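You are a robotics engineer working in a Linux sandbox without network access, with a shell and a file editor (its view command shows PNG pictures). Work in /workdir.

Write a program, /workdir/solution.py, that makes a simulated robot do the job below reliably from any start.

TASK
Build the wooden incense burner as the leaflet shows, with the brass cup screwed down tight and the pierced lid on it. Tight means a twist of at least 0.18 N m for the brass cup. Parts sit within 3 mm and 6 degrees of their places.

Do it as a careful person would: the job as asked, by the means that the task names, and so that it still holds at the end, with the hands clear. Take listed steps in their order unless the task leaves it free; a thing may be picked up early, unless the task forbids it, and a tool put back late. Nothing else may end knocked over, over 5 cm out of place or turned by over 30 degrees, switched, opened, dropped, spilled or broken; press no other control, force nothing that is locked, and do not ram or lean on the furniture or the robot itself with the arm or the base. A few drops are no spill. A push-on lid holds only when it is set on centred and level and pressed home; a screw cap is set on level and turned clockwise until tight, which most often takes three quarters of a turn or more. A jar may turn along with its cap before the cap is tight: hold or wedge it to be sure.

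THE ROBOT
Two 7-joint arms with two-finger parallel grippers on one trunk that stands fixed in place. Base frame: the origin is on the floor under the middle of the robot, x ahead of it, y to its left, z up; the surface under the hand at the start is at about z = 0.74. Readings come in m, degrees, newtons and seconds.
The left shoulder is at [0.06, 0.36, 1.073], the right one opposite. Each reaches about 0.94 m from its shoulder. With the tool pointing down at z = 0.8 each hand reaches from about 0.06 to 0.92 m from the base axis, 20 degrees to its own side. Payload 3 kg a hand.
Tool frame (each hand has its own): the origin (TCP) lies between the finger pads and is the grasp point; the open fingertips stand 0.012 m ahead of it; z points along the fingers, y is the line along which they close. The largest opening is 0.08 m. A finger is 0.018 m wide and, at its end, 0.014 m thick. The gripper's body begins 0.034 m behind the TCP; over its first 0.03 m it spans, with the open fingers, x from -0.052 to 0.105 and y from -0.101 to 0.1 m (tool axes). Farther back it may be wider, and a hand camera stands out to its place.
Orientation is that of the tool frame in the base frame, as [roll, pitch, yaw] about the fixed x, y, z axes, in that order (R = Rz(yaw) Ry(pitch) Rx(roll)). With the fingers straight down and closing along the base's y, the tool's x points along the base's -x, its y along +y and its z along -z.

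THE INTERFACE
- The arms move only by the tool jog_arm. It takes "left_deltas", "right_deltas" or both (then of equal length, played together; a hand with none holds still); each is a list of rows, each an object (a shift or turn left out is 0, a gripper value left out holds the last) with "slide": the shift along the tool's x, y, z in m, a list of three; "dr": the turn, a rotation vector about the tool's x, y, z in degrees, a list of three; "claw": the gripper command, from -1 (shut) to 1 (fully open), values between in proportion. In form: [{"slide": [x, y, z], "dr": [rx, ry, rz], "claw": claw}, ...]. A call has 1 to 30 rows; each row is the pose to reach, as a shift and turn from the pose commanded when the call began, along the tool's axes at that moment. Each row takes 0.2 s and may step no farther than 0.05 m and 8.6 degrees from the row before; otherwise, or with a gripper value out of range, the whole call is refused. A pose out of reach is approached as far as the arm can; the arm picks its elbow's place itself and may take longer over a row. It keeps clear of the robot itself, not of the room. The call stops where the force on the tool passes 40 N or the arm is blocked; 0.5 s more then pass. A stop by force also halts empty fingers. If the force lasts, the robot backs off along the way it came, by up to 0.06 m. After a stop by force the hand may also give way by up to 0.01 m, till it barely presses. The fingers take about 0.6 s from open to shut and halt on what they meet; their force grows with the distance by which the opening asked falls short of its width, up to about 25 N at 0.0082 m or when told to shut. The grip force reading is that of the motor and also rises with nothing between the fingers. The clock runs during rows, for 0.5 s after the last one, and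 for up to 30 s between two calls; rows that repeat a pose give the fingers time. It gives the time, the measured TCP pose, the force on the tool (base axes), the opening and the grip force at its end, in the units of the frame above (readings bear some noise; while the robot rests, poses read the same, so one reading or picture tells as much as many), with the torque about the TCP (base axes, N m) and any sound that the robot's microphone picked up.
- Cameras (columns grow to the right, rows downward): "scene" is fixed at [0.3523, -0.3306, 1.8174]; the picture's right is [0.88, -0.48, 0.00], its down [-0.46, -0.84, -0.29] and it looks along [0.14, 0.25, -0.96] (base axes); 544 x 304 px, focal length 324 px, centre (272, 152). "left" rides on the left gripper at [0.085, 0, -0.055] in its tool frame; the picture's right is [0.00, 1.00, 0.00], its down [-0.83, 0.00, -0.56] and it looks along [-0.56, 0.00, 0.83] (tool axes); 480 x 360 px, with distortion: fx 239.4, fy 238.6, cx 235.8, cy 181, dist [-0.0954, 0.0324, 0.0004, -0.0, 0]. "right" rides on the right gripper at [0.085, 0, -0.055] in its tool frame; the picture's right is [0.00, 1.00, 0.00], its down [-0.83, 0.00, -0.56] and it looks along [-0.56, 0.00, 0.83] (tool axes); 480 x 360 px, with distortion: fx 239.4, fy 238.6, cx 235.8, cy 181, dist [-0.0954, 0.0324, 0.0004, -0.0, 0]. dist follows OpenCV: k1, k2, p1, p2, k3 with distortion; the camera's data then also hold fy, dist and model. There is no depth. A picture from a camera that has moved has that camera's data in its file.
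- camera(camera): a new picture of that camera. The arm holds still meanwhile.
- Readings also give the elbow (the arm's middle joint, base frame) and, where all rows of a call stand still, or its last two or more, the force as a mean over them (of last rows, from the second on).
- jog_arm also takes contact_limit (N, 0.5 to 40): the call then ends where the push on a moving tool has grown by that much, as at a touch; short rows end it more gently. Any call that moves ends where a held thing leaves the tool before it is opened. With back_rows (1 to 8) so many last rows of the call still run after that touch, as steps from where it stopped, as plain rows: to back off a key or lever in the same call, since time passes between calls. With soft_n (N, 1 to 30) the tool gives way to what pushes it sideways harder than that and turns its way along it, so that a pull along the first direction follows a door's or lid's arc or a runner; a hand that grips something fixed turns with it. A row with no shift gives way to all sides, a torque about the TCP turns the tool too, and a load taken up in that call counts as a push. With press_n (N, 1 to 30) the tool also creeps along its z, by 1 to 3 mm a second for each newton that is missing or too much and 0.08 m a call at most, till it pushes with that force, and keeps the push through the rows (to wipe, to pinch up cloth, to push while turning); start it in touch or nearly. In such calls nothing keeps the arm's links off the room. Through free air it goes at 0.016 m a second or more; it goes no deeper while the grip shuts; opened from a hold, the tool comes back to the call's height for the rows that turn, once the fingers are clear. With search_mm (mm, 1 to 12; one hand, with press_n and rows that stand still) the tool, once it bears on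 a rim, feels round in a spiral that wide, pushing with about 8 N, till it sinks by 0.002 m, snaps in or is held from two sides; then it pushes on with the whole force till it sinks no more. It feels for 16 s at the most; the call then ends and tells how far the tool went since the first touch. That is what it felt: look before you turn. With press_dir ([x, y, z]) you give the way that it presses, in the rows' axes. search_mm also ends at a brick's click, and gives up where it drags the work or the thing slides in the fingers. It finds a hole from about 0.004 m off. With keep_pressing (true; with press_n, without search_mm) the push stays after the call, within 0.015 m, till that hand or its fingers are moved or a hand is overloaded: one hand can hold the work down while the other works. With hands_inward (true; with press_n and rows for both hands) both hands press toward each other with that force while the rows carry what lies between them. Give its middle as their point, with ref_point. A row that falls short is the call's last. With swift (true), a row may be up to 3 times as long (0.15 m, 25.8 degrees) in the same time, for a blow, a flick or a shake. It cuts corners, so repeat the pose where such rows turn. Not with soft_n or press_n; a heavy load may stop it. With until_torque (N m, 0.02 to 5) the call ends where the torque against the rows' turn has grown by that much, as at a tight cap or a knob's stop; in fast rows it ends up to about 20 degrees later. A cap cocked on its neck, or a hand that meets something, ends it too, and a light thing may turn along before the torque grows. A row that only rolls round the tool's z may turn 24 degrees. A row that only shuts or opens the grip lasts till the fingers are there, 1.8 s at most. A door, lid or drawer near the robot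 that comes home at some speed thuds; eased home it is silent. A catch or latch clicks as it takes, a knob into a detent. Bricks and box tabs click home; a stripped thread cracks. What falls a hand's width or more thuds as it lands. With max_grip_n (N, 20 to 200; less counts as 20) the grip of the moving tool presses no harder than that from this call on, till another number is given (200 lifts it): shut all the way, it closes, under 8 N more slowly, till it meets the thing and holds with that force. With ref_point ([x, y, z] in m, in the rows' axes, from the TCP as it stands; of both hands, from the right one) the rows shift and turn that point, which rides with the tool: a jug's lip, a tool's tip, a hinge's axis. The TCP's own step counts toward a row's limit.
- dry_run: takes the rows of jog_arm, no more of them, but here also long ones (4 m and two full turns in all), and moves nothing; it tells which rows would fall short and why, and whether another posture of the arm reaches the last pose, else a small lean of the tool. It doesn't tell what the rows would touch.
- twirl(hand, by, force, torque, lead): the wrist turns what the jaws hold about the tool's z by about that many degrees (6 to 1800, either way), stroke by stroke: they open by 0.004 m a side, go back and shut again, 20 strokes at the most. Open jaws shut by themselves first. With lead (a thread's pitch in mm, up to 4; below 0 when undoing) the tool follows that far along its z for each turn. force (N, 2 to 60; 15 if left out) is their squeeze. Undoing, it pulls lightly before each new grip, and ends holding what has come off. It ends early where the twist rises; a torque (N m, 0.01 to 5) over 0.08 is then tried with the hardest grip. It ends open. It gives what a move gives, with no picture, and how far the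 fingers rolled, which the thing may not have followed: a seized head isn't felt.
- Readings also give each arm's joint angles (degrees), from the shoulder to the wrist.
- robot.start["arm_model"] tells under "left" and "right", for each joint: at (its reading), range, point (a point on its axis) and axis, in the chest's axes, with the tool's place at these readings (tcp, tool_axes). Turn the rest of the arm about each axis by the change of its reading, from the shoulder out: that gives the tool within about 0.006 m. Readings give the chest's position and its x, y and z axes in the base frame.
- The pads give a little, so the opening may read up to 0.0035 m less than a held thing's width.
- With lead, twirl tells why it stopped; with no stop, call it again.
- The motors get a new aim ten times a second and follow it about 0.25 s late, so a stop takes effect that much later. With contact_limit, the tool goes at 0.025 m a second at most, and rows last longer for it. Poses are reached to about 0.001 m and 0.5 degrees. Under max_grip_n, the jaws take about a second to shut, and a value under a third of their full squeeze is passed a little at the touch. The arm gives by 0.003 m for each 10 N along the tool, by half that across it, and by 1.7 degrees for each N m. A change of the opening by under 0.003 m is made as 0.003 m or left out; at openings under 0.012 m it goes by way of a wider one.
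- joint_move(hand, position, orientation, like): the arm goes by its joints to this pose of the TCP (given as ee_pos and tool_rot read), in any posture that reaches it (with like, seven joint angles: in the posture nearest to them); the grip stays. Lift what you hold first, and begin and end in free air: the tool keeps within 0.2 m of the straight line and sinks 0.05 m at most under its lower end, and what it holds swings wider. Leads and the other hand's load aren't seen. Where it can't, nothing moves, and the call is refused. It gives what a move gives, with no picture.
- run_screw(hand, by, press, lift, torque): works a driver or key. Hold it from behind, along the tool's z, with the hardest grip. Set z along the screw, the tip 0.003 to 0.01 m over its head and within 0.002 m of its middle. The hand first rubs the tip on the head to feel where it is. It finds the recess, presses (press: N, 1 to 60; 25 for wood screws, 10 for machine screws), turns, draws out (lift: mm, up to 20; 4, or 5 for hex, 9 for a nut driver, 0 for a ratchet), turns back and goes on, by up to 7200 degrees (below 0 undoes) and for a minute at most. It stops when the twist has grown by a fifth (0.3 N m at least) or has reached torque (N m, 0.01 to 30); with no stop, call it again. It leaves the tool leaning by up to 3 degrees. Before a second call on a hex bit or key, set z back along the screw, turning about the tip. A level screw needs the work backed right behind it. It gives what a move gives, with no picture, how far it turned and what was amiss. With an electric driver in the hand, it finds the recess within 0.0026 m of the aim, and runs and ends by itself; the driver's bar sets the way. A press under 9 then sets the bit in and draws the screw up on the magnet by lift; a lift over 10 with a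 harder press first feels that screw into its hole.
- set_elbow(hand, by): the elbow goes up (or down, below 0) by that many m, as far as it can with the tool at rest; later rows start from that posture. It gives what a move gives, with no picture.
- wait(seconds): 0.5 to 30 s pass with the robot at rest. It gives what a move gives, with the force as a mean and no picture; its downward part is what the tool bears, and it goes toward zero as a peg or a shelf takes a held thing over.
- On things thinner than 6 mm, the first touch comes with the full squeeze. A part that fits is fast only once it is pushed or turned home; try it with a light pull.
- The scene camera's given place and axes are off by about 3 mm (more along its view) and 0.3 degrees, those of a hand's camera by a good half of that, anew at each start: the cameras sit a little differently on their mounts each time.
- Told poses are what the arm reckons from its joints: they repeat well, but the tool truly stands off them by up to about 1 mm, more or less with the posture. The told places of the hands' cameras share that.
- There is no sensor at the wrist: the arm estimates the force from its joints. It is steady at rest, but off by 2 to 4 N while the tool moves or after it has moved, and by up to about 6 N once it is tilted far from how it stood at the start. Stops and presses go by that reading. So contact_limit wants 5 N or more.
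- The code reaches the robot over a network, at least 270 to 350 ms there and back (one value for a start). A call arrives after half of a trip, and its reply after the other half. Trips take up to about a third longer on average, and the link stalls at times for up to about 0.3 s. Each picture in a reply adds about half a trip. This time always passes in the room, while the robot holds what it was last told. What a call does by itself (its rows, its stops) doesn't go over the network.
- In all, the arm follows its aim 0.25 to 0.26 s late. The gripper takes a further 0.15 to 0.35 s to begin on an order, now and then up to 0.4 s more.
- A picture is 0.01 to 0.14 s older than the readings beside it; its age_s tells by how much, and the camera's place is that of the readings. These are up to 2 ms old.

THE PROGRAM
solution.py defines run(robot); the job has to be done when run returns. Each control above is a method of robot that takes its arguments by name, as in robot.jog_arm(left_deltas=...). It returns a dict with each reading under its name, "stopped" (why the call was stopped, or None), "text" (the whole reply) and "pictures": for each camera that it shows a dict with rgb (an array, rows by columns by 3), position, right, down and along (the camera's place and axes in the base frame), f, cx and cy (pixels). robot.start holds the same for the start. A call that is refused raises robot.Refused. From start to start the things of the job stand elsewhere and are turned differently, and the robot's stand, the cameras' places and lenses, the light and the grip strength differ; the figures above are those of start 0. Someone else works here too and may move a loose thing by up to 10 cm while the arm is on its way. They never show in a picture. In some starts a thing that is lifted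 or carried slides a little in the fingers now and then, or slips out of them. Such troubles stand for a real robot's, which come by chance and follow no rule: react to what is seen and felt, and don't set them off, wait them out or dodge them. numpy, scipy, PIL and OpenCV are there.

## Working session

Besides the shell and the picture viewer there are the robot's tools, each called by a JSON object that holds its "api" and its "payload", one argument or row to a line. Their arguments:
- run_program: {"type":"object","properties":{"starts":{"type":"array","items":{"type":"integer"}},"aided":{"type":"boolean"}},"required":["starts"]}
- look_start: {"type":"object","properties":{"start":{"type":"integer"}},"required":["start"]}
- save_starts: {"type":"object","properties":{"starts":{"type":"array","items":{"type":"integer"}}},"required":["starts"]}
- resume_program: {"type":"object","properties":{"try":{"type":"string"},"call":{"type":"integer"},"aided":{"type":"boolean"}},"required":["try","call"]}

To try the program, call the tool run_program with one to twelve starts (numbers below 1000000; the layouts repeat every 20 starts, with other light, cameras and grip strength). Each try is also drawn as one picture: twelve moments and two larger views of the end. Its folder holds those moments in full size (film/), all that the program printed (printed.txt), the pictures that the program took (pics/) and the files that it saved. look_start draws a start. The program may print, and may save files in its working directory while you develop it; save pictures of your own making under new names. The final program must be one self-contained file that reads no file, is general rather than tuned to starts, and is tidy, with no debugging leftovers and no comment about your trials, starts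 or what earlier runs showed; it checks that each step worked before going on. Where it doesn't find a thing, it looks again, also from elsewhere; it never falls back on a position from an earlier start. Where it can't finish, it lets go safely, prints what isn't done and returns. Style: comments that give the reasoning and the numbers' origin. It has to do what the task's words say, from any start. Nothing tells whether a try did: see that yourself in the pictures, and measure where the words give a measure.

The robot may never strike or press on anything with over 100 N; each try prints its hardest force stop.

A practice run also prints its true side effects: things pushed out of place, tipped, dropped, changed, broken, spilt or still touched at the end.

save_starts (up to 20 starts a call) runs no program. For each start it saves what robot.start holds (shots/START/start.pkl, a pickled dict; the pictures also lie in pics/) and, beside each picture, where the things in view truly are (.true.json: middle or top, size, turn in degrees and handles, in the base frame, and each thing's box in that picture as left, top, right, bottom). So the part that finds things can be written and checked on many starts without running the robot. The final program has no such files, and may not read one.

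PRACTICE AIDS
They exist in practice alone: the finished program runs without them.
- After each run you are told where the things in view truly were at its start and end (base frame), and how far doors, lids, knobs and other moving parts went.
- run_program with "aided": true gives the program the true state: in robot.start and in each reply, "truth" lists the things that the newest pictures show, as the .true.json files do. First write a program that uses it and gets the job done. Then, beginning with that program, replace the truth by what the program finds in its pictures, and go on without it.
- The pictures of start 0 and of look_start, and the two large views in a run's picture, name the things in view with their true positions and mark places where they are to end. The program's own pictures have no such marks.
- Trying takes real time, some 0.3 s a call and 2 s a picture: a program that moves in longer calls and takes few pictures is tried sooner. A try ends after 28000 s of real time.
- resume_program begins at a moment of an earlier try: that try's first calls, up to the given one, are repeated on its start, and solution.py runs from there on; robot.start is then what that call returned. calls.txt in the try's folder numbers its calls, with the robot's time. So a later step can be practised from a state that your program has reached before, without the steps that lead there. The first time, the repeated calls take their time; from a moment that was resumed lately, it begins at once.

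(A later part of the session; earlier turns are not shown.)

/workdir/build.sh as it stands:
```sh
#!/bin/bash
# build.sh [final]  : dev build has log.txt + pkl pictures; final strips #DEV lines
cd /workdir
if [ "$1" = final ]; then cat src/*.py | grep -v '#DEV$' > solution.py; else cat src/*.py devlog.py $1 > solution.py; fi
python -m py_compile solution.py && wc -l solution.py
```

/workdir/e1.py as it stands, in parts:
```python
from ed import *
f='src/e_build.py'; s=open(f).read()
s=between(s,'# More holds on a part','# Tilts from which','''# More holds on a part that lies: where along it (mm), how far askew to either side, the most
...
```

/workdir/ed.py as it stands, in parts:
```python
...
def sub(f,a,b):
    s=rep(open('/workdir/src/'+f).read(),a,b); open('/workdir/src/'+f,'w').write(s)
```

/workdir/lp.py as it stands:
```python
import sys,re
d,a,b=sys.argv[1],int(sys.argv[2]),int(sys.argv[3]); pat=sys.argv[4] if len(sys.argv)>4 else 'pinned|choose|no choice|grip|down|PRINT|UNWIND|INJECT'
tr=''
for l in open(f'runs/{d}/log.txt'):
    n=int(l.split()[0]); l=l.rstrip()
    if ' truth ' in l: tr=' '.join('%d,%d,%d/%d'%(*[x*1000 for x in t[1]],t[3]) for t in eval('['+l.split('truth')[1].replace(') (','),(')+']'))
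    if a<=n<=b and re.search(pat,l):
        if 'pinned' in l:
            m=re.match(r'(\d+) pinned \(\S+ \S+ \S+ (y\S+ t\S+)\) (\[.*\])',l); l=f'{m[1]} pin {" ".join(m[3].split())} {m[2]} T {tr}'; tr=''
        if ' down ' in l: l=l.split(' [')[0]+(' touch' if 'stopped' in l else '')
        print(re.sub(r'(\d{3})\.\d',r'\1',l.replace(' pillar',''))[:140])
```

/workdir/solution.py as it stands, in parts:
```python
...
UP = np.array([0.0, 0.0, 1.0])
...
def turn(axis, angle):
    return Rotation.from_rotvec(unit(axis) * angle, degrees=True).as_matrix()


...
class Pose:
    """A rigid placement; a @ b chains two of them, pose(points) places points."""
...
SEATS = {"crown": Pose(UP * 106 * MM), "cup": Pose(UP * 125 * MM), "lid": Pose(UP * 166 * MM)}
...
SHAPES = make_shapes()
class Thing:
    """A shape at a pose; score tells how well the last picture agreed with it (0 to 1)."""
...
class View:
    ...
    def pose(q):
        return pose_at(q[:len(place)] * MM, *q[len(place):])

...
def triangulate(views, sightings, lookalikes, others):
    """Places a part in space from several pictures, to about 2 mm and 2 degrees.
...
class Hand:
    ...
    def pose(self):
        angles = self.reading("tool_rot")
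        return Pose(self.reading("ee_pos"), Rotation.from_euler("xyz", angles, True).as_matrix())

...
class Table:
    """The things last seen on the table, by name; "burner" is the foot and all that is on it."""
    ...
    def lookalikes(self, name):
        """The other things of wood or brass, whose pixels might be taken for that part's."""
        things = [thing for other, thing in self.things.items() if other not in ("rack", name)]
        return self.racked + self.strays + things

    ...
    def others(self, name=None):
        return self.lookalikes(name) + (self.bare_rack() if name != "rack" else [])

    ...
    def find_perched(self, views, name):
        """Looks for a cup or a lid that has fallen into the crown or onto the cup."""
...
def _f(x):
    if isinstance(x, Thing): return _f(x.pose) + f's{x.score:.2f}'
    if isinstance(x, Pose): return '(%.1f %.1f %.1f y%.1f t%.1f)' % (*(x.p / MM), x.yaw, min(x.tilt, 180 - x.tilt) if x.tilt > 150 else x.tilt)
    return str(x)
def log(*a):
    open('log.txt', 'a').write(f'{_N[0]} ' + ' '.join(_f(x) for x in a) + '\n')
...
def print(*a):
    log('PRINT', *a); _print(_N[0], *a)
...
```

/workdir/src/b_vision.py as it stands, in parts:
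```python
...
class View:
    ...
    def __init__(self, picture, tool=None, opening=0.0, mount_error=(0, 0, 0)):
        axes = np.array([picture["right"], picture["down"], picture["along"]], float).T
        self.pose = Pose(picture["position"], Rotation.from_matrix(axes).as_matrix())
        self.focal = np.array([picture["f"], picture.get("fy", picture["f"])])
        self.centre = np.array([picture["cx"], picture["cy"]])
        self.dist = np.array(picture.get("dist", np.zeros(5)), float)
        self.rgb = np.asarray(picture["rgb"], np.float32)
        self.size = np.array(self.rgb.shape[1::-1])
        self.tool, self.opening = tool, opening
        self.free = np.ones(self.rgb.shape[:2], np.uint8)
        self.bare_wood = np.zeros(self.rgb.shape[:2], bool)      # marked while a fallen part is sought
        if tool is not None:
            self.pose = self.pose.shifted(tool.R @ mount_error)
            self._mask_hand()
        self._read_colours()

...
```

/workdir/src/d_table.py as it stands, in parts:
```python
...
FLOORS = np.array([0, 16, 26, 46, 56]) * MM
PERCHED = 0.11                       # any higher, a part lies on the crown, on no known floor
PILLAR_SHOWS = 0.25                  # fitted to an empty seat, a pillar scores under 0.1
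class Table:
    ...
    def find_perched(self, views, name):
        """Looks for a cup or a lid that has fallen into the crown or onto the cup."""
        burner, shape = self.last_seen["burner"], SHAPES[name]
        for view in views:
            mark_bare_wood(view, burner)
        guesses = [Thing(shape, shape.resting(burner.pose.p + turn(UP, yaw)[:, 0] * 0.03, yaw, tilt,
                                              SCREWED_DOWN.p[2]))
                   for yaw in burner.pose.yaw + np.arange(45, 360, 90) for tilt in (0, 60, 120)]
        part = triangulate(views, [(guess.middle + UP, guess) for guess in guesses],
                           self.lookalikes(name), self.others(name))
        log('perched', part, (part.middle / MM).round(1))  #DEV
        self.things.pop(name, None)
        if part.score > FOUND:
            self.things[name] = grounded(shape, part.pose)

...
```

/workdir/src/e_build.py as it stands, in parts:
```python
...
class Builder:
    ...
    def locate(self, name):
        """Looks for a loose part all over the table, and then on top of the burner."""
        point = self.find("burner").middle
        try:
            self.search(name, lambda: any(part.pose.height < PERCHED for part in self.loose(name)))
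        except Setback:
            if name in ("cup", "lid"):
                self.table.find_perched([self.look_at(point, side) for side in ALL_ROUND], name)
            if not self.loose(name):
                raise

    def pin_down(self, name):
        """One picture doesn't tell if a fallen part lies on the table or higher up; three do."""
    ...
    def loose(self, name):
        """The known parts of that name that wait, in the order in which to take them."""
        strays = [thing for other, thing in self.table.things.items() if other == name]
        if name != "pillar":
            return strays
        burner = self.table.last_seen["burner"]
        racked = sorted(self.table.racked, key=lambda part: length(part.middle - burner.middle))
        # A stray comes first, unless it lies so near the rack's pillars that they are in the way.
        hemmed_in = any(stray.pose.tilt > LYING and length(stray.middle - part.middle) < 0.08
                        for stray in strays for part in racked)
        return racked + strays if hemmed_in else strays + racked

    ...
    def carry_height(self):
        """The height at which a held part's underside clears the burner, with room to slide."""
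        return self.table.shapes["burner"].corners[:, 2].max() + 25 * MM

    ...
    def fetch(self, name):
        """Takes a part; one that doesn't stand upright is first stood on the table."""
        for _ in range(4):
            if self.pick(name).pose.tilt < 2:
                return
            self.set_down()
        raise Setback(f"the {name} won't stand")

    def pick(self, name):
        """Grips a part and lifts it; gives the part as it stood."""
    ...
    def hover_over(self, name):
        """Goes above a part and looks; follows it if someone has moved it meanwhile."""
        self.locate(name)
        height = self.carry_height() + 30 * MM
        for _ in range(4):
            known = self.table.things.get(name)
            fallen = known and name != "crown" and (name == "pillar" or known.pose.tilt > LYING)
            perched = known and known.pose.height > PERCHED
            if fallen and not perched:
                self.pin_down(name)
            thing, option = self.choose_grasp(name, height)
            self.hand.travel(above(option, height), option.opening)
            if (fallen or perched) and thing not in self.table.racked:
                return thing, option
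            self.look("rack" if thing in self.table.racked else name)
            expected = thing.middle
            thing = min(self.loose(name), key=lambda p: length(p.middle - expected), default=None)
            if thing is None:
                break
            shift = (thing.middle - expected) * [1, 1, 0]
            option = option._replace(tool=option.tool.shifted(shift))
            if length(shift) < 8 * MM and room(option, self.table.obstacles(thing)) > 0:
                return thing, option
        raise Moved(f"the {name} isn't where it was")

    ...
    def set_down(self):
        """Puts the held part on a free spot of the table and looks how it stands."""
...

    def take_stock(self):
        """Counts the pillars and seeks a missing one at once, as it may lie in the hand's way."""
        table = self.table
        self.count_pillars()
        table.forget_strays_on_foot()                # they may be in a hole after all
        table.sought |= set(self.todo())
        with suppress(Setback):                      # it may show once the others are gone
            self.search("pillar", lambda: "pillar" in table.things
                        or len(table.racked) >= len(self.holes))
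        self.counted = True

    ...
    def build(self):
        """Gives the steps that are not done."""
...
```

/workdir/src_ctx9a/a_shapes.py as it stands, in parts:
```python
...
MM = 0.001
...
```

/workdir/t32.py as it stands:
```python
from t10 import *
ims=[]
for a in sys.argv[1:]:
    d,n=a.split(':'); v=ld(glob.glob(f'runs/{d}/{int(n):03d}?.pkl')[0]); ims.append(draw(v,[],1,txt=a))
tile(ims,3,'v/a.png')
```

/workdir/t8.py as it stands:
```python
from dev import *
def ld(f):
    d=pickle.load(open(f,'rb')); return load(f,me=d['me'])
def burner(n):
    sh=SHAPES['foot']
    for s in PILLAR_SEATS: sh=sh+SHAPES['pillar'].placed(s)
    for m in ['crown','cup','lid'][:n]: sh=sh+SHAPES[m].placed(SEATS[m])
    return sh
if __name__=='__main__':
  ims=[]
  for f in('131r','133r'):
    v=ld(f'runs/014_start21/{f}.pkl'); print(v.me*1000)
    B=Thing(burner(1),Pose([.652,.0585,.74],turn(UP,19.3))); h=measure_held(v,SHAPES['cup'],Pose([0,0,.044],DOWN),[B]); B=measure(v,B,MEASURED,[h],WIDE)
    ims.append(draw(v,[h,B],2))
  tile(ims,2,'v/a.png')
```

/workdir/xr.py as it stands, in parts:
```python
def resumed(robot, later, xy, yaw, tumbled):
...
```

```bash
cd /workdir && ls runs/066_start19 | head -80 | tr '\n' ' '; python lp.py 066_start19 120 175 '.' | cut -c1-150 | head -70; python t32.py 066_start19:127 066_start19:130 066_start19:132 066_start19:134
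```

```text
000l.pkl 000r.pkl 003r.pkl 006r.pkl 009r.pkl 016r.pkl 019r.pkl 021r.pkl 023r.pkl 026r.pkl 030r.pkl 033r.pkl 040r.pkl 043r.pkl 045r.pkl 047r.pkl 049r.pkl 051r.pkl 053r.pkl 056r.pkl 060r.pkl 063r.pkl 070r.pkl 073r.pkl 075r.pkl 077r.pkl 079r.pkl 082r.pkl 086r.pkl 089r.pkl 096r.pkl 099r.pkl 101r.pkl 103r.pkl 106r.pkl 109r.pkl 112r.pkl 115r.pkl 122r.pkl 127r.pkl 130r.pkl 132r.pkl 134r.pkl 136r.pkl 138r.pkl 141r.pkl 143r.pkl 145r.pkl 147r.pkl 149r.pkl 151r.pkl 158r.pkl 161r.pkl 163r.pkl 165r.pkl 167r.pkl 169r.pkl 176r.pkl 179r.pkl 181r.pkl 183r.pkl 185r.pkl 187r.pkl 189r.pkl 191r.pkl 193r.pkl 195r.pkl 202r.pkl 205r.pkl 207r.pkl 209r.pkl 211r.pkl 213r.pkl 215r.pkl 217r.pkl 219r.pkl 221r.pkl 223r.pkl 226r.pkl 228r.pkl 120 choose right -17.5 38 (570 -188 878 y-258 t21.5) 3
120 way 217@188 196@188 175@188 153@188 132@188 111@188 89@188 68@188 47@188 47@188
122 hyp 0.81 0.85 0.84
122 held crown (615 -178 896 y-258 t0.5)s0.84 (0.1 -30.3 46.6 y0.3 t21.3)
122 table burner rack burner(617 -178 741 y-258 t0.1)s0.75 lid cup racked []
123   >> jog_arm stopped in row 6 (right hand): the force on the tool passed its limit at 40 N (the readings are from after the stop); the c
123 INJECT 3 (571 -188 909 y-258 t21.4)
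123 PRINT Setback: INJECTED slip.
127 table None rack lid cup racked []
127 truth ('crown', [0.641, -0.19, 0.882], 78.0, 7)
130 table None rack lid cup(605 -298 740 y-2.3 t0.0)s0.86 racked []
130 truth ('crown', [0.641, -0.19, 0.882], 78.0, 7)
132 table None rack burner(644 -191 740 y-243 t0.0)s0.63 lid cup racked []
132 truth ('crown', [0.641, -0.19, 0.882], 78.0, 7)
134 count (644 -190 740 y-243 t0.1)s0.52 [0.08 0.08 0.01 0.  ] [np.float64(2.5), np.float64(4.7), np.float64(5.0), np.float64(4.9)]
136 count (645 -191 741 y-243 t0.1)s0.50 [0.01 0.07 0.06 0.  ] [np.float64(2.0), np.float64(3.2), np.float64(2.7), np.float64(0.9)]
138 count (644 -190 741 y-243 t0.0)s0.47 [0.33 0.03 0.   0.01] [np.float64(1.0), np.float64(2.2), np.float64(4.4), np.float64(1.7)]
141 table None rack lid cup(605 -298 740 y-1.1 t0.0)s0.82(640 -133 748 y-261 t90.0)s0.46 racked []
141 truth ('pillar', [0.743, -0.182, 0.749], -35.0, 90) ('pillar', [0.603, -0.178, 0.822], -81.0, 6) ('pillar', [0.731, -0.153, 0.749], -38.
143 table None rack lid cup(605 -299 740 y-1.4 t0.0)s0.86(640 -133 748 y-261 t90.0)s0.46 racked []
143 truth ('pillar', [0.743, -0.182, 0.749], -35.0, 90) ('pillar', [0.603, -0.178, 0.822], -81.0, 6) ('pillar', [0.731, -0.153, 0.749], -38.
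145 table None rack burner(644 -191 740 y-243 t0.0)s0.53 lid cup racked []
145 truth ('pillar', [0.743, -0.182, 0.749], -35.0, 90) ('pillar', [0.603, -0.178, 0.822], -81.0, 6) ('pillar', [0.731, -0.153, 0.749], -38.
147 table rack burner lid cup(534 -52.0 740 y-22.5 t0.0)s0.45 racked []
147 truth ('pillar', [0.743, -0.182, 0.749], -35.0, 90) ('pillar', [0.603, -0.178, 0.822], -81.0, 6) ('pillar', [0.731, -0.153, 0.749], -38.
149 table rack lid cup(655 -97.0 748 y90.0 t90.0)s0.47 racked []
149 truth ('pillar', [0.743, -0.182, 0.749], -35.0, 90) ('pillar', [0.603, -0.178, 0.822], -81.0, 6) ('pillar', [0.731, -0.153, 0.749], -38.
151 table rack lid cup(604 -299 739 y0.9 t0.0)s0.77(708 -181 748 y51.0 t90.0)s0.48 racked []
151 truth ('pillar', [0.743, -0.182, 0.749], -35.0, 90) ('pillar', [0.603, -0.178, 0.822], -81.0, 6) ('pillar', [0.731, -0.153, 0.749], -38.
151 pin [ 630 -141 770] y45.3 t77.5 T 743,-182,749/90 603,-178,822/6 731,-153,749/90 641,-190,882/7
152   >> dry_run right hand would fall short: row 5, 6, 7 (row 5: the arm is stretched; short by 0.002 m and 9.0 degrees; another posture of
153 choose right 20.1 -22 (644 -126 779 y44.5 t0.0) 139
155   >> jog_arm stopped in row 2 (right hand): the force on the tool passed its limit at 50 N (the readings are from after the stop); the c
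155 PRINT Setback: the right hand has met something.
158 table None rack(566 123 737 y-247 t0.1)s0.72 lid cup(642 -80.0 748 y87.0 t90.0)s0.46 racked []
158 truth ('pillar', [0.743, -0.182, 0.749], -35.0, 90) ('pillar', [0.603, -0.18, 0.822], -80.0, 6) ('pillar', [0.68, -0.21, 0.822], -135, 8
161 table None rack(561 135 737 y-248 t0.0)s0.73 lid cup(605 -298 740 y1.5 t0.0)s0.85(649 -121 748 y87.0 t90.0)s0.49 racked []
161 truth ('pillar', [0.743, -0.182, 0.749], -35.0, 90) ('pillar', [0.603, -0.18, 0.822], -80.0, 6) ('pillar', [0.68, -0.21, 0.822], -135, 8
163 table None rack(567 121 738 y-247 t0.1)s0.90 burner(643 -194 739 y-243 t0.0)s0.50 lid cup racked []
163 truth ('pillar', [0.743, -0.182, 0.749], -35.0, 90) ('pillar', [0.603, -0.18, 0.822], -80.0, 6) ('pillar', [0.68, -0.21, 0.822], -135, 8
165 table rack burner lid cup(550 -51.0 740 y-6.0 t0.0)s0.47 racked []
165 truth ('pillar', [0.743, -0.182, 0.749], -35.0, 90) ('pillar', [0.603, -0.18, 0.822], -80.0, 6) ('pillar', [0.68, -0.21, 0.822], -135, 8
167 table rack(567 122 737 y-247 t0.1)s0.71 burner lid cup(675 -94.8 748 y-255 t90.0)s0.47 racked []
167 truth ('pillar', [0.743, -0.182, 0.749], -35.0, 90) ('pillar', [0.603, -0.18, 0.822], -80.0, 6) ('pillar', [0.68, -0.21, 0.822], -135, 8
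169 table rack(567 122 737 y-248 t0.1)s0.95 lid cup(605 -298 740 y3.6 t0.0)s0.52(710 -179 748 y49.5 t90.0)s0.47 racked []
169 truth ('pillar', [0.743, -0.182, 0.749], -35.0, 90) ('pillar', [0.603, -0.18, 0.822], -80.0, 6) ('pillar', [0.68, -0.21, 0.822], -135, 8
169 pin [ 638 -148 755] y-120 t86.1 T 743,-182,749/90 603,-180,822/6 680,-210,822/8 731,-153,749/90 642,-190,882/9
170   >> dry_run right hand would fall short: row 6 (row 6: the arm is stretched; short by 0.11 m and 2.0 degrees; another posture of the ar
171 choose right 20.7 -7 (648 -130 753 y59.4 t0.0) 127
173   >> jog_arm stopped in row 3 (right hand): the force on the tool passed its limit at 63 N (the readings are from after the stop); the c
173 PRINT Setback: the right hand has met something.
```

View /workdir/v/a.png

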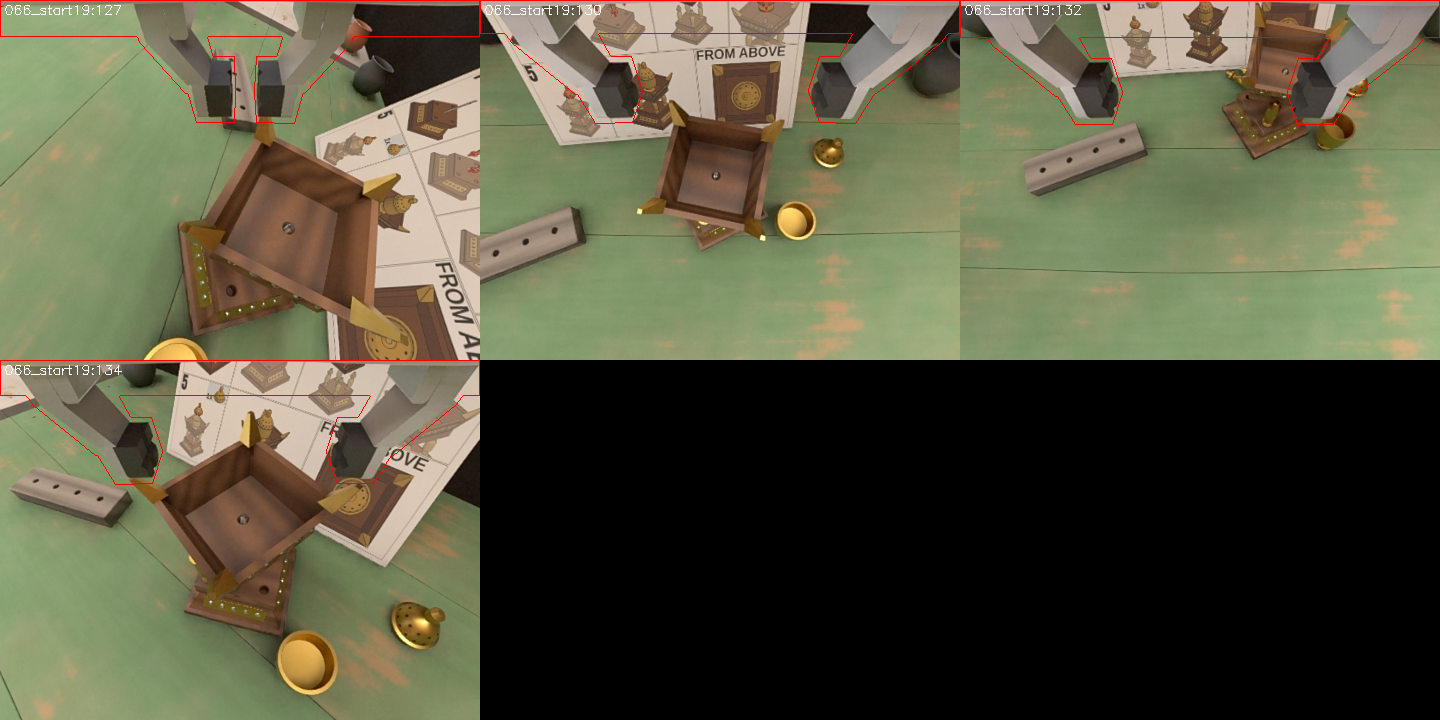

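```bash
cd /workdir && sed -n 1,40p src/a_shapes.py; sed -n 150,282p src/a_shapes.py
```

```text
"""Builds the wooden incense burner: four pillars, the crown, the screwed cup, the lid.

Every part is found by fitting the edges of a small 3-D model to a picture from a hand's
camera.  Just before two parts are joined, the held part and the burner are measured in
one and the same picture, so that errors of the arm and of the camera's mount drop out.
Each step is checked by sight; one that went wrong is begun again from what is then seen,
and a part that has fallen is sought, picked up and stood upright first.

Lengths are in metres and angles in degrees unless a name or comment says otherwise.
"""
from collections import namedtuple
from contextlib import suppress
from functools import cached_property, partial

import cv2
import numpy as np
from scipy.ndimage import binary_fill_holes
from scipy.spatial import KDTree
from scipy.spatial.transform import Rotation

MM = 0.001
TABLE_Z = 0.74       # as the task gives it
UP = np.array([0.0, 0.0, 1.0])


# ---------------------------------------------------------------- poses

def turn(axis, angle):
    return Rotation.from_rotvec(unit(axis) * angle, degrees=True).as_matrix()


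def rotvec(matrix):
    return Rotation.from_matrix(matrix).as_rotvec(degrees=True)


def rotmat(vector):
    return Rotation.from_rotvec(vector, degrees=True).as_matrix()


def length(v):
        fields = ("quads", "stuff", "edges", "sides", "sharp")
        return Shape(*(np.concatenate([getattr(self, f), getattr(other, f)]) for f in fields))

    @property
    def middle(self):
        return (self.corners.min(0) + self.corners.max(0)) / 2

    def resting(self, xy, yaw, tilt, floor=0.0):
        """Its pose on a floor of that height with its middle over xy, tipped by tilt toward yaw."""
        R = turn(UP, yaw) @ turn([0, 1, 0], tilt)
        x, y, _ = R @ self.middle
        return Pose([xy[0] - x, xy[1] - y, TABLE_Z + floor - (self.corners @ R[2]).min()], R)


def face_normals(quads):
    return unit(np.cross(quads[..., 2, :] - quads[..., 0, :], quads[..., 3, :] - quads[..., 1, :]))


def ring_of(count, radius, z):
    a = np.arange(count) * 2 * np.pi / count
    radius *= 1 + (np.pi / count) ** 2 / 6       # a polygon as wide as the circle on average
    return np.c_[radius * np.cos(a), radius * np.sin(a), np.full(count, z)]


def oblong(half_x, half_y, z, centre=0.0):
    signs = np.array([[1, -1], [1, 1], [-1, 1], [-1, -1]])
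    return np.c_[signs * [half_x, half_y] + centre, np.full(4, z)]


def loft(rings, stuff, bend=63):
    """The surface through rings (mm, anticlockwise), listed up the outside and then inward.

    Where two faces meet at more than bend degrees, the edge between them counts as visible.
    """
    a = np.array(rings, float) * MM
    b = np.roll(a, -1, axis=1)
    quads = np.stack([a[:-1], b[:-1], b[1:], a[1:]], axis=2)
    n = face_normals(quads)

    def pairs(*couples):
        return np.concatenate([np.stack(c, axis=2).reshape(-1, 2, 3) for c in couples])

    edges = pairs((a[1:-1], b[1:-1]), (a[:-1], a[1:]))
    sides = pairs((n[:-1], n[1:]), (n, np.roll(n, 1, axis=1)))
    sharp = (sides[:, 0] * sides[:, 1]).sum(1) < np.cos(np.radians(bend))
    quads = quads.reshape(-1, 4, 3)
    return Shape(quads, np.full(len(quads), stuff), edges, sides, sharp)


def closed(profile):
    return [(0, profile[0][1]), *profile, (0, profile[-1][1])]


def turned(profile, stuff=BRASS, bend=63):
    count = 32 if max(r for r, _ in profile) > 10 else 12
    return loft([ring_of(count, r, z) for r, z in closed(profile)], stuff, bend)


def squared(profile):
    return loft([oblong(half, half, z) for half, z in closed(profile)], WOOD)


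def mouth(at):
    """The rim of a hole in a face that looks up."""
    a = ring_of(16, HOLE_RADIUS, 0) * MM + at
    edges = np.stack([a, np.roll(a, -1, axis=0)], axis=1)
    return Shape(np.zeros((0, 4, 3)), np.zeros(0, int), edges, np.tile(UP, (16, 2, 1)),
                 np.ones(16, bool))


# Profiles as (radius or half width, height) in mm, measured on close-up pictures of the
# parts.  A part's own origin is the middle of its underside.
FOOT_PROFILE = [(58, 0), (58, 11.7), (53.5, 11.7), (41.7, 34.3), (41.7, 56)]
ROD_PROFILE = [(2.7, 56), (2.7, 131)]
CROWN_PROFILE = [(41.8, 0), (41.8, 15.5), (53.2, 43.4), (46.8, 43.4), (36.2, 15.5)]
HORN_PROFILE = [(6.9, 43.4, 46.3), (2.1, 61.5, 55.9)]        # third: offset along x and y
PILLAR_PROFILE = [(3, 0), (4, 1.8), (4, 10), (8.5, 10), (8.5, 13), (4.5, 17), (7.8, 28),
                  (7.8, 42), (4.5, 53), (8.5, 57), (8.5, 60), (4, 60), (4, 68.2), (3, 70)]
CUP_PROFILE = [(17.9, 0), (17.9, 3.4), (9.8, 7), (9.8, 14), (24.8, 21), (26.5, 28.3), (26.5, 52.7),
               (23.4, 52.7), (23.4, 24.2)]
LID_PROFILE = [(20, 0), (22.5, 8), (27.3, 8), (27.3, 9.3), (25, 12.5), (20.5, 20.7), (13.3, 28.7),
               (4, 32.8), (4, 36.7), (7.3, 38.3), (7.3, 48.1), (2.5, 53.7)]
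HOLE_RADIUS = 4.4

# Where the parts belong in the foot's frame: the pillars' 10 mm pegs sink into the foot and
# the crown, the cup rests on the rod's thread until it is screwed down onto the crown's floor,
# and the lid's lip sinks into the cup.
PEG, FOOT_TOP = 10 * MM, 56 * MM
PILLAR_SEATS = [Pose(np.array([28 * x, 28 * y, 46]) * MM)
                for x, y in ((1, 1), (-1, 1), (-1, -1), (1, -1))]
SEATS = {"crown": Pose(UP * 106 * MM), "cup": Pose(UP * 125 * MM), "lid": Pose(UP * 166 * MM)}
SCREWED_DOWN = Pose(UP * 121 * MM)
RACK_SEATS = [Pose(np.array([x, 0, 16]) * MM) for x in (-69, -23, 23, 69)]
END_OVER_END = Pose(UP * 70 * MM, turn([1, 0, 0], 180))      # a pillar is the same both ways up


def make_shapes():
    foot = squared(FOOT_PROFILE) + turned(ROD_PROFILE, OTHER)
    for seat in PILLAR_SEATS:
        foot += mouth(seat.raised(PEG).p)
    crown = squared(CROWN_PROFILE) + mouth(UP * CROWN_PROFILE[-1][1] * MM)
    (_, low, inner), (_, high, outer) = HORN_PROFILE
    horn = loft([oblong(half, half, z, centre) for half, z, centre in
                 [(0, low, inner), *HORN_PROFILE, (0, high, outer)]], BRASS)
    for yaw in (0, 90, 180, 270):
        crown += horn.placed(Pose(R=turn(UP, yaw)))
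    # Fingers are kept clear of edges, so the rack's wide top gets some.
    rings = closed([(30, 0), (30, 26), (20, 26), (10, 26), (1, 26)])
    rack = loft([oblong(70 + half, half, z) for half, z in rings], GREY)
    # Where pillars come and go, the model only knows that they may hide something.
    ghost = turned(PILLAR_PROFILE, OTHER)
    ghost = Shape(ghost.quads, ghost.stuff, ghost.edges[:0], ghost.sides[:0], ghost.sharp[:0])
    return {"foot": foot, "uncounted foot": sum(map(ghost.placed, PILLAR_SEATS), foot),
            "foot's top": squared([(40, 56), (40, 57)]),
            "bare rack": rack, "rack": sum(map(ghost.placed, RACK_SEATS), rack),
            "pillar": turned(PILLAR_PROFILE, bend=37), "crown": crown,
            "cup": turned(CUP_PROFILE), "lid": turned(LID_PROFILE)}


SHAPES = make_shapes()


class Thing:
    """A shape at a pose; score tells how well the last picture agreed with it (0 to 1)."""

    def __init__(self, shape, pose, score=0.0):
        self.shape, self.pose, self.score = shape, pose, score

    @property
    def middle(self):
        return self.pose(self.shape.middle)
```

```bash
cd /workdir && cat src/c_hands.py
```

```text
# ---------------------------------------------------------------- the hands

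class Setback(Exception):
    """A step didn't work out; it is begun again, with a fresh look and a fresh grip."""


class Moved(Setback):
    """A thing isn't where it was seen last; what the hand holds is still held well."""


DOWN = np.diag([-1.0, 1.0, -1.0])
HIGH = 0.30          # TCP height at which the hand passes over the 0.265 m leaflet
REACH = 0.72         # from the shoulder, level; beyond it the fingers barely point down
TOUCH_N = 12         # the force reading jumps by up to 6 N where a move turns back
# By the arm's model, the wrist joint lies so far behind the TCP and so far off the tool's axis.
WRIST_BACK, WRIST_ASIDE = 0.207, 0.088
WRIST_RADIUS = 0.06  # its housing, as the scene camera shows it


def hand_pose(p, yaw, lean=(0, 0, 0)):
    """Fingers down with the camera behind them, then leant (a rotation vector) and yawed."""
    return Pose(p, turn(UP, yaw) @ rotmat(lean) @ DOWN)


def yaw_and_lean(pose):
    yaw = Pose(R=swing(pose.axis, -UP) @ pose.R).yaw
    return yaw, rotvec(turn(UP, -yaw) @ pose.R @ DOWN)


def hand_boxes(opening):
    """Lower and upper corners, in the tool's frame, of boxes round the half of a hand at +y."""
    y = opening / MM / 2
    return np.array([[(-9, y, -8), (9, y + 15, 12)],             # fingertip
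                     [(-10.5, y + 8, -22), (10.5, y + 24, -8)],  # finger
                     [(-10.5, y + 8, -36), (10.5, y + 27, -22)],
                     [(-32, 0, -110), (32, 101, -34)],           # palm
                     [(-52, 0, -260), (52, 50, -45)],            # wrist and its plug
                     [(0, 0, -90), (105, 30, -40)]]) * MM        # camera


def clearance(tool, opening, points):
    """The smallest gap between a hand and the points."""
    low, high = hand_boxes(opening).transpose(1, 0, 2)
    local = tool.inverse()(points[length(points - tool.p) < 0.3])[:, None]
    local[..., 1] = abs(local[..., 1])
    beyond = np.maximum(low - local, local - high)
    return (length(np.maximum(beyond, 0)) + np.minimum(beyond.max(-1), 0)).min(initial=1)


def table_gap(tool, opening):
    """The height of the lowest point of a hand and its wrist."""
    low, high = hand_boxes(opening).transpose(1, 0, 2)
    x, y, z = tool.R[2]
    boxes = np.minimum(low * [x, -abs(y), z], high * [x, -abs(y), z]).sum(1)
    wrist = -WRIST_BACK * z - WRIST_ASIDE * np.hypot(x, y) - WRIST_RADIUS
    return tool.height + min(boxes.min(), wrist)


class Hand:
    """One arm with its gripper and camera, moved by poses in the base frame."""

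    def __init__(self, robot, name):
        self.robot, self.name, self.reply = robot, name, robot.start
        self.side = 1 if name == "left" else -1
        self.shoulder = np.add(self.reply["chest position"],
                               self.reply["arm_model"][name]["point"][0])
        # Beside the work, out of the other arm's way.
        self.parked = hand_pose([0.42, 0.5 * self.side, TABLE_Z + HIGH], 0)
        self.aim, self.samples = self.pose, 1
        self.mount_errors = []
        self.view_of(self.reply["pictures"][name])

    def reading(self, key):
        return self.reply[f"{self.name}_{key}"]

    @property
    def pose(self):
        angles = self.reading("tool_rot")
        return Pose(self.reading("ee_pos"), Rotation.from_euler("xyz", angles, True).as_matrix())

    @property
    def width(self):
        return self.reading("grip_width")

    def view_of(self, picture):
        """Any picture of the open fingers high above the table also calibrates the camera."""
        if not self.mount_errors or (self.width > 0.078 and self.pose.height > 0.25):
            self.mount_errors.append(mount_error(View(picture, self.pose, self.width)))
        return View(picture, self.pose, self.width, np.median(self.mount_errors, axis=0))

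    def look(self):
        return self.view_of(self.robot.camera(camera=self.name)["pictures"][self.name])

    def stretch(self, pose):
        return length((pose.p - self.shoulder)[:2])

    def at_ease(self, point):
        return REACH / 2 < self.stretch(Pose(point)) < REACH

    def middle_yaw(self, pose):
        """The yaw at which the last joint is in the middle of its range of +-164 degrees."""
        return bearing(pose.p - self.shoulder) - 45 * self.side

    def wrist_turn(self, pose):
        return wrap(yaw_and_lean(pose)[0] - self.middle_yaw(pose))

    def wrist_gap(self, tool, points):
        """The gap between the wrist's housing and the points, to about 30 mm."""
        centre = tool(-UP * WRIST_BACK)
        # The joint's axis is square to the way to the elbow, which is over the shoulder, and the
        # forearm joins it from one side.
        axis = unit(np.cross(tool.axis, self.shoulder + 0.25 * UP - centre))
        joint = centre + WRIST_ASIDE * np.cross(axis, tool.axis)
        gaps = [length(points - end).min(initial=1) for end in (joint, joint + 0.09 * axis)]
        return min(gaps) - WRIST_RADIUS

    def path(self, start, goal, step):
        """A straight way on which the wrist turns through its middle, never past its stop."""
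        a, b = (np.r_[pose.p, self.middle_yaw(pose) + self.wrist_turn(pose), yaw_and_lean(pose)[1]]
                for pose in (start, goal))
        stations = [a, b]
        if abs(b[3] - a[3]) > 45:        # a hand that leans far is righted while it turns
            stations[1:1] = [np.r_[q[:4], 0, 0, 0] for q in (a, b) if length(q[4:]) > 30]
        poses = []
        for a, b in zip(stations, stations[1:]):
            angle = abs(b[3] - a[3]) + length(b[4:] - a[4:])
            count = int(max(length(b[:3] - a[:3]) / step, angle / 8)) + 1    # 8.6 are allowed
            poses += [hand_pose(q[:3], q[3], q[4:]) for q in np.linspace(a, b, count + 1)[1:]]
        return poses

    def route(self, stations, step):
        legs = zip([self.aim, *stations], stations)
        return [pose for start, end in legs for pose in self.path(start, end, step)]

    def rows(self, poses, opening=None):
        claw = {} if opening is None else {"claw": opening / 0.04 - 1}
        steps = [self.aim.inverse() @ pose for pose in poses]
        return {f"{self.name}_deltas": [{"slide": step.p.round(6).tolist(),
                                         "dr": rotvec(step.R).round(4).tolist(), **claw}
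                                        for step in steps]}

    def play(self, poses, opening=None, **options):
        """Runs through the poses; tells why it was stopped, or None."""
        for first in range(0, len(poses), 20):       # no call turns by more than half a circle
            part = poses[first:first + 20]
            self.reply = self.robot.jog_arm(**self.rows(part, opening), **options)
            self.aim, stopped = part[-1], self.reply["stopped"]
            if stopped:
                break
        self.follow_aim(bool(stopped) or "press_n" in options)
        if stopped and "left the tool" in stopped:
            raise Setback("the part slipped out of the fingers")
        return stopped

    def follow_aim(self, loaded):
        """Rows count from the commanded pose, which isn't told: average the readings for it."""
        miss = self.aim.inverse() @ self.pose
        self.samples = 0 if loaded or difference(self.aim, self.pose) > 5 else self.samples + 1
        share = 1 / np.clip(self.samples, 1, 6)
        self.aim = self.aim @ Pose(share * miss.p, rotmat(share * rotvec(miss.R)))

    def follow(self, stations, opening=None, step=0.04, slack=0.0, **options):
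        """A move through free air, which has to arrive; a touch within slack of its end does."""
        stopped = self.play(self.route(stations, step), opening, **options)
        if stopped and length(self.pose.p - stations[-1].p) >= slack:
            raise Setback(f"the {self.name} hand has met something")
        if difference(self.pose, stations[-1]) > 20:
            self.unwind()
            raise Setback(f"the {self.name} hand didn't reach far enough")

    def go(self, goal, opening=None, step=0.04):
        self.follow([goal], opening, step)

    def creep(self, goal, slack=0.0):
        self.follow([goal], step=5 * MM, slack=slack, contact_limit=TOUCH_N)

    def feel(self, goal, limit=TOUCH_N):
        """Goes on at 10 mm a second until it touches; tells whether it did."""
        return bool(self.play(self.path(self.aim, goal, 2 * MM), contact_limit=limit))

    def grip(self, opening):
        self.play([self.aim], opening)

    def rise(self, height, aside=(0, 0, 0)):
        """20 mm slowly, as a peg may have to leave its hole; then up and aside."""
        start = self.aim
        if height > start.height + 5 * MM:
            clear = start.at_height(min(height, start.height + 20 * MM))
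            away = clear.shifted(aside).at_height(height)
            if self.play(self.path(start, clear, 5 * MM) + self.path(clear, away, 0.025)):
                raise Setback(f"the {self.name} hand is caught")

    def travel(self, goal, opening=None):
        self.rise(min(goal.height, 0.24))            # above the finished burner, 0.219 m high
        self.go(goal, opening)

    def reaches(self, *goals):
        poses = [self.aim.at_height(max(self.aim.height, goals[0].height))]
        for goal in goals:
            poses += self.path(poses[-1], goal, 0.04)[::-4][::-1]
        return "every row is in reach" in self.robot.dry_run(**self.rows(poses[:30]))["text"]

    def park(self):
        if length(self.pose.p - self.parked.p) > 0.02:
            self.travel(self.parked)

    def unwind(self):
        """Leant grips can leave the upper arm or the forearm turned far round, near its stops."""
        if max(map(abs, self.reading("joint angles")[:5:2])) < 100:
            return
        # A move by the joints swings wide, so it is only made high above the work.
        aloft = self.parked.raised(0.1)
        self.rise(aloft.height)
        self.play(self.path(self.aim, aloft, 0.04))
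        if self.pose.height > HIGH - 0.05:
            angles = Rotation.from_matrix(aloft.R).as_euler("xyz", True)
            with suppress(self.robot.Refused):       # then it has to do as it is
                self.reply = self.robot.joint_move(
                    hand=self.name, position=aloft.p.tolist(), orientation=angles.tolist(),
                    like=self.robot.start[f"{self.name}_joint angles"])
                self.follow_aim(True)
```

```bash
cd /workdir && cat t10.py | head -40; cat t54.py; cat xk.py; cat devlog.py
```

```text
from t8 import *
import re
def P(s):
    m=re.match(r'\((\S+) (\S+) (\S+) y(\S+) t',s); x,y,z,yaw=map(float,m.groups()); return Pose(np.array([x,y,z])*MM,turn(UP,yaw))
def closes():
  for d in sorted(glob.glob('runs/01[78]_start*')):
    rack=None
    for l in open(d+'/log.txt'):
        m=re.search(r'table rack.* rack(\([^)]*\))',l)
        if m: rack=P(m.group(1))
        m=re.match(r'(\d+) close pillar (\([^)]*\))',l)
        if m: yield glob.glob(f'{d}/{int(m.group(1)):03d}?.pkl')[0],rack,P(m.group(2))
if __name__=='__main__':
  R=[];ims=[]
  for f,rack,pil in closes():
    v=ld(f)
    r=measure(v,grounded(SHAPES['rack'],rack),MEASURED,[],(8,4,2))
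    seat=min((r.pose@s for s in RACK_SEATS),key=lambda p:length(p.p-pil.p))
    old=min((rack@s for s in RACK_SEATS),key=lambda p:length(p.p-pil.p))
    blk=Thing(SHAPES['bare rack'],r.pose)
    a=fit(v,Thing(SHAPES['pillar'],seat),(5,5,.01,.01,.01,.01),[blk],(8,4,2,2))
    b=fit(v,Thing(SHAPES['pillar'],Pose(seat.p).at_height(.016)),(5,5,.01,.01,.01,.01),[blk],(8,4,2,2))
    c=fit(v,Thing(SHAPES['pillar'],seat),(5,5,5,.01,.01,.01),[blk],(8,4,2,2))
    T=lambda p:(p@v.tool.R)/MM
    R.append([r.score,r.pose.height/MM,*T(a.pose.p-seat.p)[:2],*T(b.pose.p-seat.p)[:2],*T(c.pose.p-seat.p),*T(b.pose.p-old.p)[:2],*T(pil.p-b.pose.p)[:2],a.score])
    if len(R)%8==1: ims.append(draw(v,[a],5,200,f[9:]))
  R=np.array(R);print('score rz | tied xy | table xy | free xyz | table-hover xy | logged-table | s');print(R.mean(0));print(R.std(0));print(R.min(0));print(R.max(0))
  tile(ims[:6],3,'v/a.png')
from t10 import *
def hand(side):
    h=Hand.__new__(Hand); h.side=side; h.shoulder=np.array([.06,.36*side,1.073]); return h
b=Builder.__new__(Builder); b.hand=hand(1); b.failed=[]
r=Pose([.451,.287,.739],turn(UP,-78)); pts=np.r_[r(SHAPES['bare rack'].dots),Pose([.398,.132,.74],turn(UP,-13))(burner(0).dots)]
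for xy,yaw,tilt in (((.407,.322),105,83.3),((.407,.322),109,90),((.407,.320),106,90),((.405,.322),102,90)):
    t0=time.time(); p=SHAPES['pillar'].resting(xy,yaw,tilt); R=sorted(((b.cost(o,pts),o) for o in grasps('pillar',p)),key=lambda e:e[0])
    print([(round(c),round(o.width/MM),round(o.penalty),round(room(o,pts)/MM,1)) for c,o in R[:5] if c<np.inf],len(R),round(time.time()-t0,1))

# drop injection at a random moment of a carry; WHICH = {(part, nth fetch)}; STOP = end after the pillars
WHICH = {('crown', 0), ('cup', 0), ('lid', 0)}; STOP = False
_cnt = {}; _arm = [None]; _rng = [None]
_fetch = Builder.fetch
def _fe(s, name):
    if _rng[0] is None: _rng[0] = np.random.default_rng(int(s.hands[0].robot.start['pictures']['left']['rgb'].sum()))
    _arm[0] = None; _fetch(s, name)
    k = _cnt[name] = _cnt.get(name, -1) + 1
    if (name, k) in WHICH: _arm[0] = int(_rng[0].integers(0, 24 if name == 'pillar' else 16))
Builder.fetch = _fe
_play = Hand.play
def _pl(s, poses, opening=None, **o):
    if _arm[0] is None or opening is not None: return _play(s, poses, opening, **o)
    if _arm[0] >= len(poses) and 'contact_limit' not in o:
        _arm[0] -= len(poses); return _play(s, poses, opening, **o)
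    k = min(_arm[0], len(poses) - 1, 15); _arm[0] = None
    poses = (poses + [poses[-1]] * 3)[:k + 4]; rows = s.rows(poses)
    for r in list(rows.values())[0][k:]: r['claw'] = min((s.width + .006) / .04 - 1, 1)
    s.reply = s.robot.jog_arm(**rows); s.aim = poses[-1]; s.follow_aim(True); log('INJECT', k, s.pose)
    raise Setback("INJECTED slip")
Hand.play = _pl
class _Done(Exception): pass
if STOP:
    def _add(s, name): raise _Done
    Builder.add = _add
    _run2 = run
    def run(robot):
        try: _run2(robot)
        except _Done: print('PILLARS DONE')


# DEV ONLY
import pickle as _pk
_N = [0, 0]; _T = [None]
def _f(x):
    if isinstance(x, Thing): return _f(x.pose) + f's{x.score:.2f}'
    if isinstance(x, Pose): return '(%.1f %.1f %.1f y%.1f t%.1f)' % (*(x.p / MM), x.yaw, min(x.tilt, 180 - x.tilt) if x.tilt > 150 else x.tilt)
    return str(x)
def log(*a):
    open('log.txt', 'a').write(f'{_N[0]} ' + ' '.join(_f(x) for x in a) + '\n')
class _Spy:
    def __init__(s, r): s._r = r; s.start = r.start; s.Refused = r.Refused; s.truth = None
    def __getattr__(s, n):
        def f(**k):
            _N[0] += 1
            o = getattr(s._r, n)(**k); s.truth = _T[0] = o.get('truth')
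            ex = [l[:150] for l in o['text'].split('\n') if l.startswith(('heard', 'stopped')) and 'changed by as much' not in l or 'fall short' in l]
            if n == 'joint_move': log('UNWIND', o[k['hand'] + '_joint angles'])
            if ex: log('  >>', n, *ex)
            return o
        return f
_view_of = Hand.view_of
def _vo(s, pic):
    v = _view_of(s, pic)
    _pk.dump({'pic': pic, 'cam': s.name, 'truth': s.robot.truth, 'me': np.median(s.mount_errors, axis=0), 'last': {k: x for k, x in s.reply.items() if k != 'pictures'}}, open(f'{_N[0]:03d}{s.name[0]}.pkl', 'wb'))
    return v
Hand.view_of = _vo
_update = Table.update
def _up(s, view, wanted=None, held=()):
    old = dict(s.things); _update(s, view, wanted, held)
    log('table', wanted, *[f'{n}{_f(t)}' if t is not old.get(n) else n for n, t in s.things.items()], 'racked', [round(float(p.score), 2) for p in s.racked])
    odd = [(t['name'].split()[-1], t['centre'], t['yaw'], t['tilt']) for t in _T[0] or [] if t['name'].split()[-1] in s.tumbled and t['name'].split()[-1] in s.sought and t['centre'][2] not in (.791, .821)]
    if odd: log('truth', *odd)
Table.update = _up
_run = run
_print = print
def print(*a):
    log('PRINT', *a); _print(_N[0], *a)
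def run(robot):
    _run(_Spy(robot))
```

```bash
cd /workdir && ./build.sh >/dev/null; cat > t55.py <<'E'
from t10 import *
import solution
solution.log=lambda *a: print(*[solution._f(x) for x in a])
for pos,yaw in (((.644,-.191),-243),((.617,-.178),-258)):
  for mode in (0,1):
    vs=[ld(f'runs/066_start19/{n}r.pkl') for n in (134,136,138)]
    T=Table(); b=Thing(burner(4),Pose([*pos,.74],turn(UP,yaw)),.8); T.things['burner']=T.last_seen['burner']=b
    t0=time.time()
    if mode==0: T.find_perched(vs,'crown')
    else:
        gs=[Thing(SHAPES['crown'],b.pose@SEATS['crown']@Pose(R=turn(UP,y))) for y in (0,30,60)]
        part=triangulate(vs,[(g.middle+UP,g) for g in gs],T.lookalikes('crown'),T.others('crown')); solution.log(part,part.middle)
    print(time.time()-t0)
E
python t55.py
```

```text
2.5348572731018066
<dev.Thing object at 0x7f6fdd302f90> [ 0.64 -0.19  0.88]
0.6467907428741455
3.8730766773223877
<dev.Thing object at 0x7f6fc3aaee10> [ 0.66 -0.2   0.9 ]
2.272756814956665
```

```bash
cd /workdir && cat dev.py | head -20; cat > t55.py <<'E'
from t10 import *
import dev
def F(x): return '(%.1f %.1f %.1f y%.1f t%.1f)s%.2f'%(*(x.pose.p/MM),x.pose.yaw%90,x.pose.tilt,x.score) if isinstance(x,Thing) else x
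dev.log=lambda *a: print(*map(F,a))
for pos,yaw in (((.644,-.191),-243),((.617,-.178),-258)):
  for mode in (0,1):
    vs=[ld(f'runs/066_start19/{n}r.pkl') for n in (134,136,138)]
    T=Table(); b=Thing(burner(4),Pose([*pos,.74],turn(UP,yaw)),.8); T.things['burner']=T.last_seen['burner']=b
    t0=time.time()
    if mode==0: T.find_perched(vs,'crown')
    else:
        gs=[Thing(SHAPES['crown'],b.pose@SEATS['crown']@Pose(R=turn(UP,y))) for y in (0,30,60)]
        part=triangulate(vs,[(g.middle+UP,g) for g in gs],T.lookalikes('crown'),T.others('crown')); dev.log(part,part.middle)
    print(time.time()-t0)
E
python t55.py
```

```text
import glob,pickle,json,os,time,sys
exec(''.join(open(f).read() for f in sorted(glob.glob('/workdir/src/*.py'))))
from geo import tile
log=lambda *a:None
def toolpose(l,h): return Pose(l[h+'_ee_pos'],Rotation.from_euler('xyz',l[h+'_tool_rot'],degrees=True).as_matrix())
def load(f,cal=True,me=None):
    d=pickle.load(open(f,'rb')); h=d.get('cam') or ('right' if '003_' in f or 'side' in f else 'left')
    a=(d['pic'],toolpose(d['last'],h),d['last'][h+'_grip_width'])
    if me is None: me=mount_error(View(*a)) if cal else np.zeros(3)
    v=View(*a,me); v.me=me; v.h=h; v.truth=d['truth']; return v
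def loadstart(s,h,cal=True):
    d=pickle.load(open(f'shots/{s}/start.pkl','rb'))
    if h=='scene': v=View(d['pictures'][h])
    else:
        a=(d['pictures'][h],toolpose(d,h),d[h+'_grip_width'])
        me=mount_error(View(*a)) if cal else np.zeros(3)
        v=View(*a,me); v.me=me
    v.truth=json.load(open(f'shots/{s}/pics/000_{h}.true.json'))['things']; return v
def truthings(truth):
    o=[]
perched (645.5 -190.7 852.5 y77.8 t6.9)s0.80 [ 641.9 -190.   883.1]
2.4777157306671143
(645.5 -190.7 852.5 y77.8 t6.9)s0.81 [ 0.64 -0.19  0.88]
0.6417214870452881
perched (615.3 -223.4 898.6 y42.7 t111.5)s0.10 [ 636.1 -203.8  887.3]
4.102339744567871
(659.6 -206.3 865.4 y54.2 t9.3)s0.08 [ 0.66 -0.2   0.9 ]
2.753653049468994
```

```bash
cd /workdir && cp -r src src_ctx10a && cat > /tmp/e.py <<'E'
from ed import sub
E_,D_,B_='src/e_build.py','src/d_table.py','src/b_vision.py'
sub(E_,'''            if name in ("cup", "lid"):
                self.table.find_perched''','''            if name != "pillar":
                self.table.find_perched''')
sub(E_,'''        height = self.carry_height() + 30 * MM
        for _ in range(4):
            known = self.table.things.get(name)
''','''        for _ in range(4):
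            known = self.table.things.get(name)
''')
sub(E_,'''                self.pin_down(name)
            thing, option''','''                self.pin_down(name)
            height = self.carry_height() + (70 if perched else 30) * MM
            thing, option''')
sub(E_,'''    def take_stock(self):
        """Counts the pillars and seeks a missing one at once, as it may lie in the hand's way."""
        table = self.table
''','''    def uncover_pillars(self):
        """If the rod has caught the falling crown, it hides the pillars and has to come off."""
        self.locate("crown")
        if self.table.things["crown"].pose.height > PERCHED:
            self.pick("crown")
            self.set_down()

    def take_stock(self):
        """Counts the pillars and seeks a missing one at once, as it may lie in the hand's way."""
        table = self.table
        if "crown" in table.tumbled:
            self.uncover_pillars()
''')
sub(D_,'''PERCHED = 0.11                       # any higher, a part lies on the crown, on no known floor''','''PERCHED = 0.1                        # any higher, a part lies above the pillars, on no known floor''')
sub(D_,'''"""Looks for a cup or a lid that has fallen into the crown or onto the cup."""''','''"""Looks for a part that has fallen onto the top of the burner and stayed there."""''')
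sub(B_,'''        self.bare_wood = np.zeros(self.rgb.shape[:2], bool)      # marked while a fallen part is sought''','''        self.bare_wood = np.zeros(self.rgb.shape[:2], bool)      # marked if a fallen part is sought''')
E
PYTHONPATH=. python /tmp/e.py; cat >> xr.py <<'E'
def auto2(robot):
    t = robot.start['time_s']
    A, B = ['crown', 'cup', 'screwing', 'lid'], ['cup', 'screwing', 'lid']
    cases = {199.1: (A, (.617, -.178), -258, ['crown']), 1074: (['lid'], (.514,.094), 74, ['lid']), 319.8: (B, (.383,-.059), 75, ['cup'])}
    c = cases[min(cases, key=lambda k: abs(k - t))]
    b = resumed(robot, *c); b.counted = False
    b.table.things.pop(c[3][0], None)
    print(b.build())
E
./xb.sh "def run(robot): auto2(robot)"
```

```text
Traceback (most recent call last):
  File "/tmp/e.py", line 3, in <module>
    sub(E_,'''            if name in ("cup", "lid"):
    ~~~^^^^^^^^^^^^^^^^^^^^^^^^^^^^^^^^^^^^^^^^^^^^^
  File "/workdir/ed.py", line 7, in sub
    s=rep(open('/workdir/src/'+f).read(),a,b); open('/workdir/src/'+f,'w').write(s)
          ~~~~^^^^^^^^^^^^^^^^^^^
FileNotFoundError: [Errno 2] No such file or directory: '/workdir/src/src/e_build.py'
```

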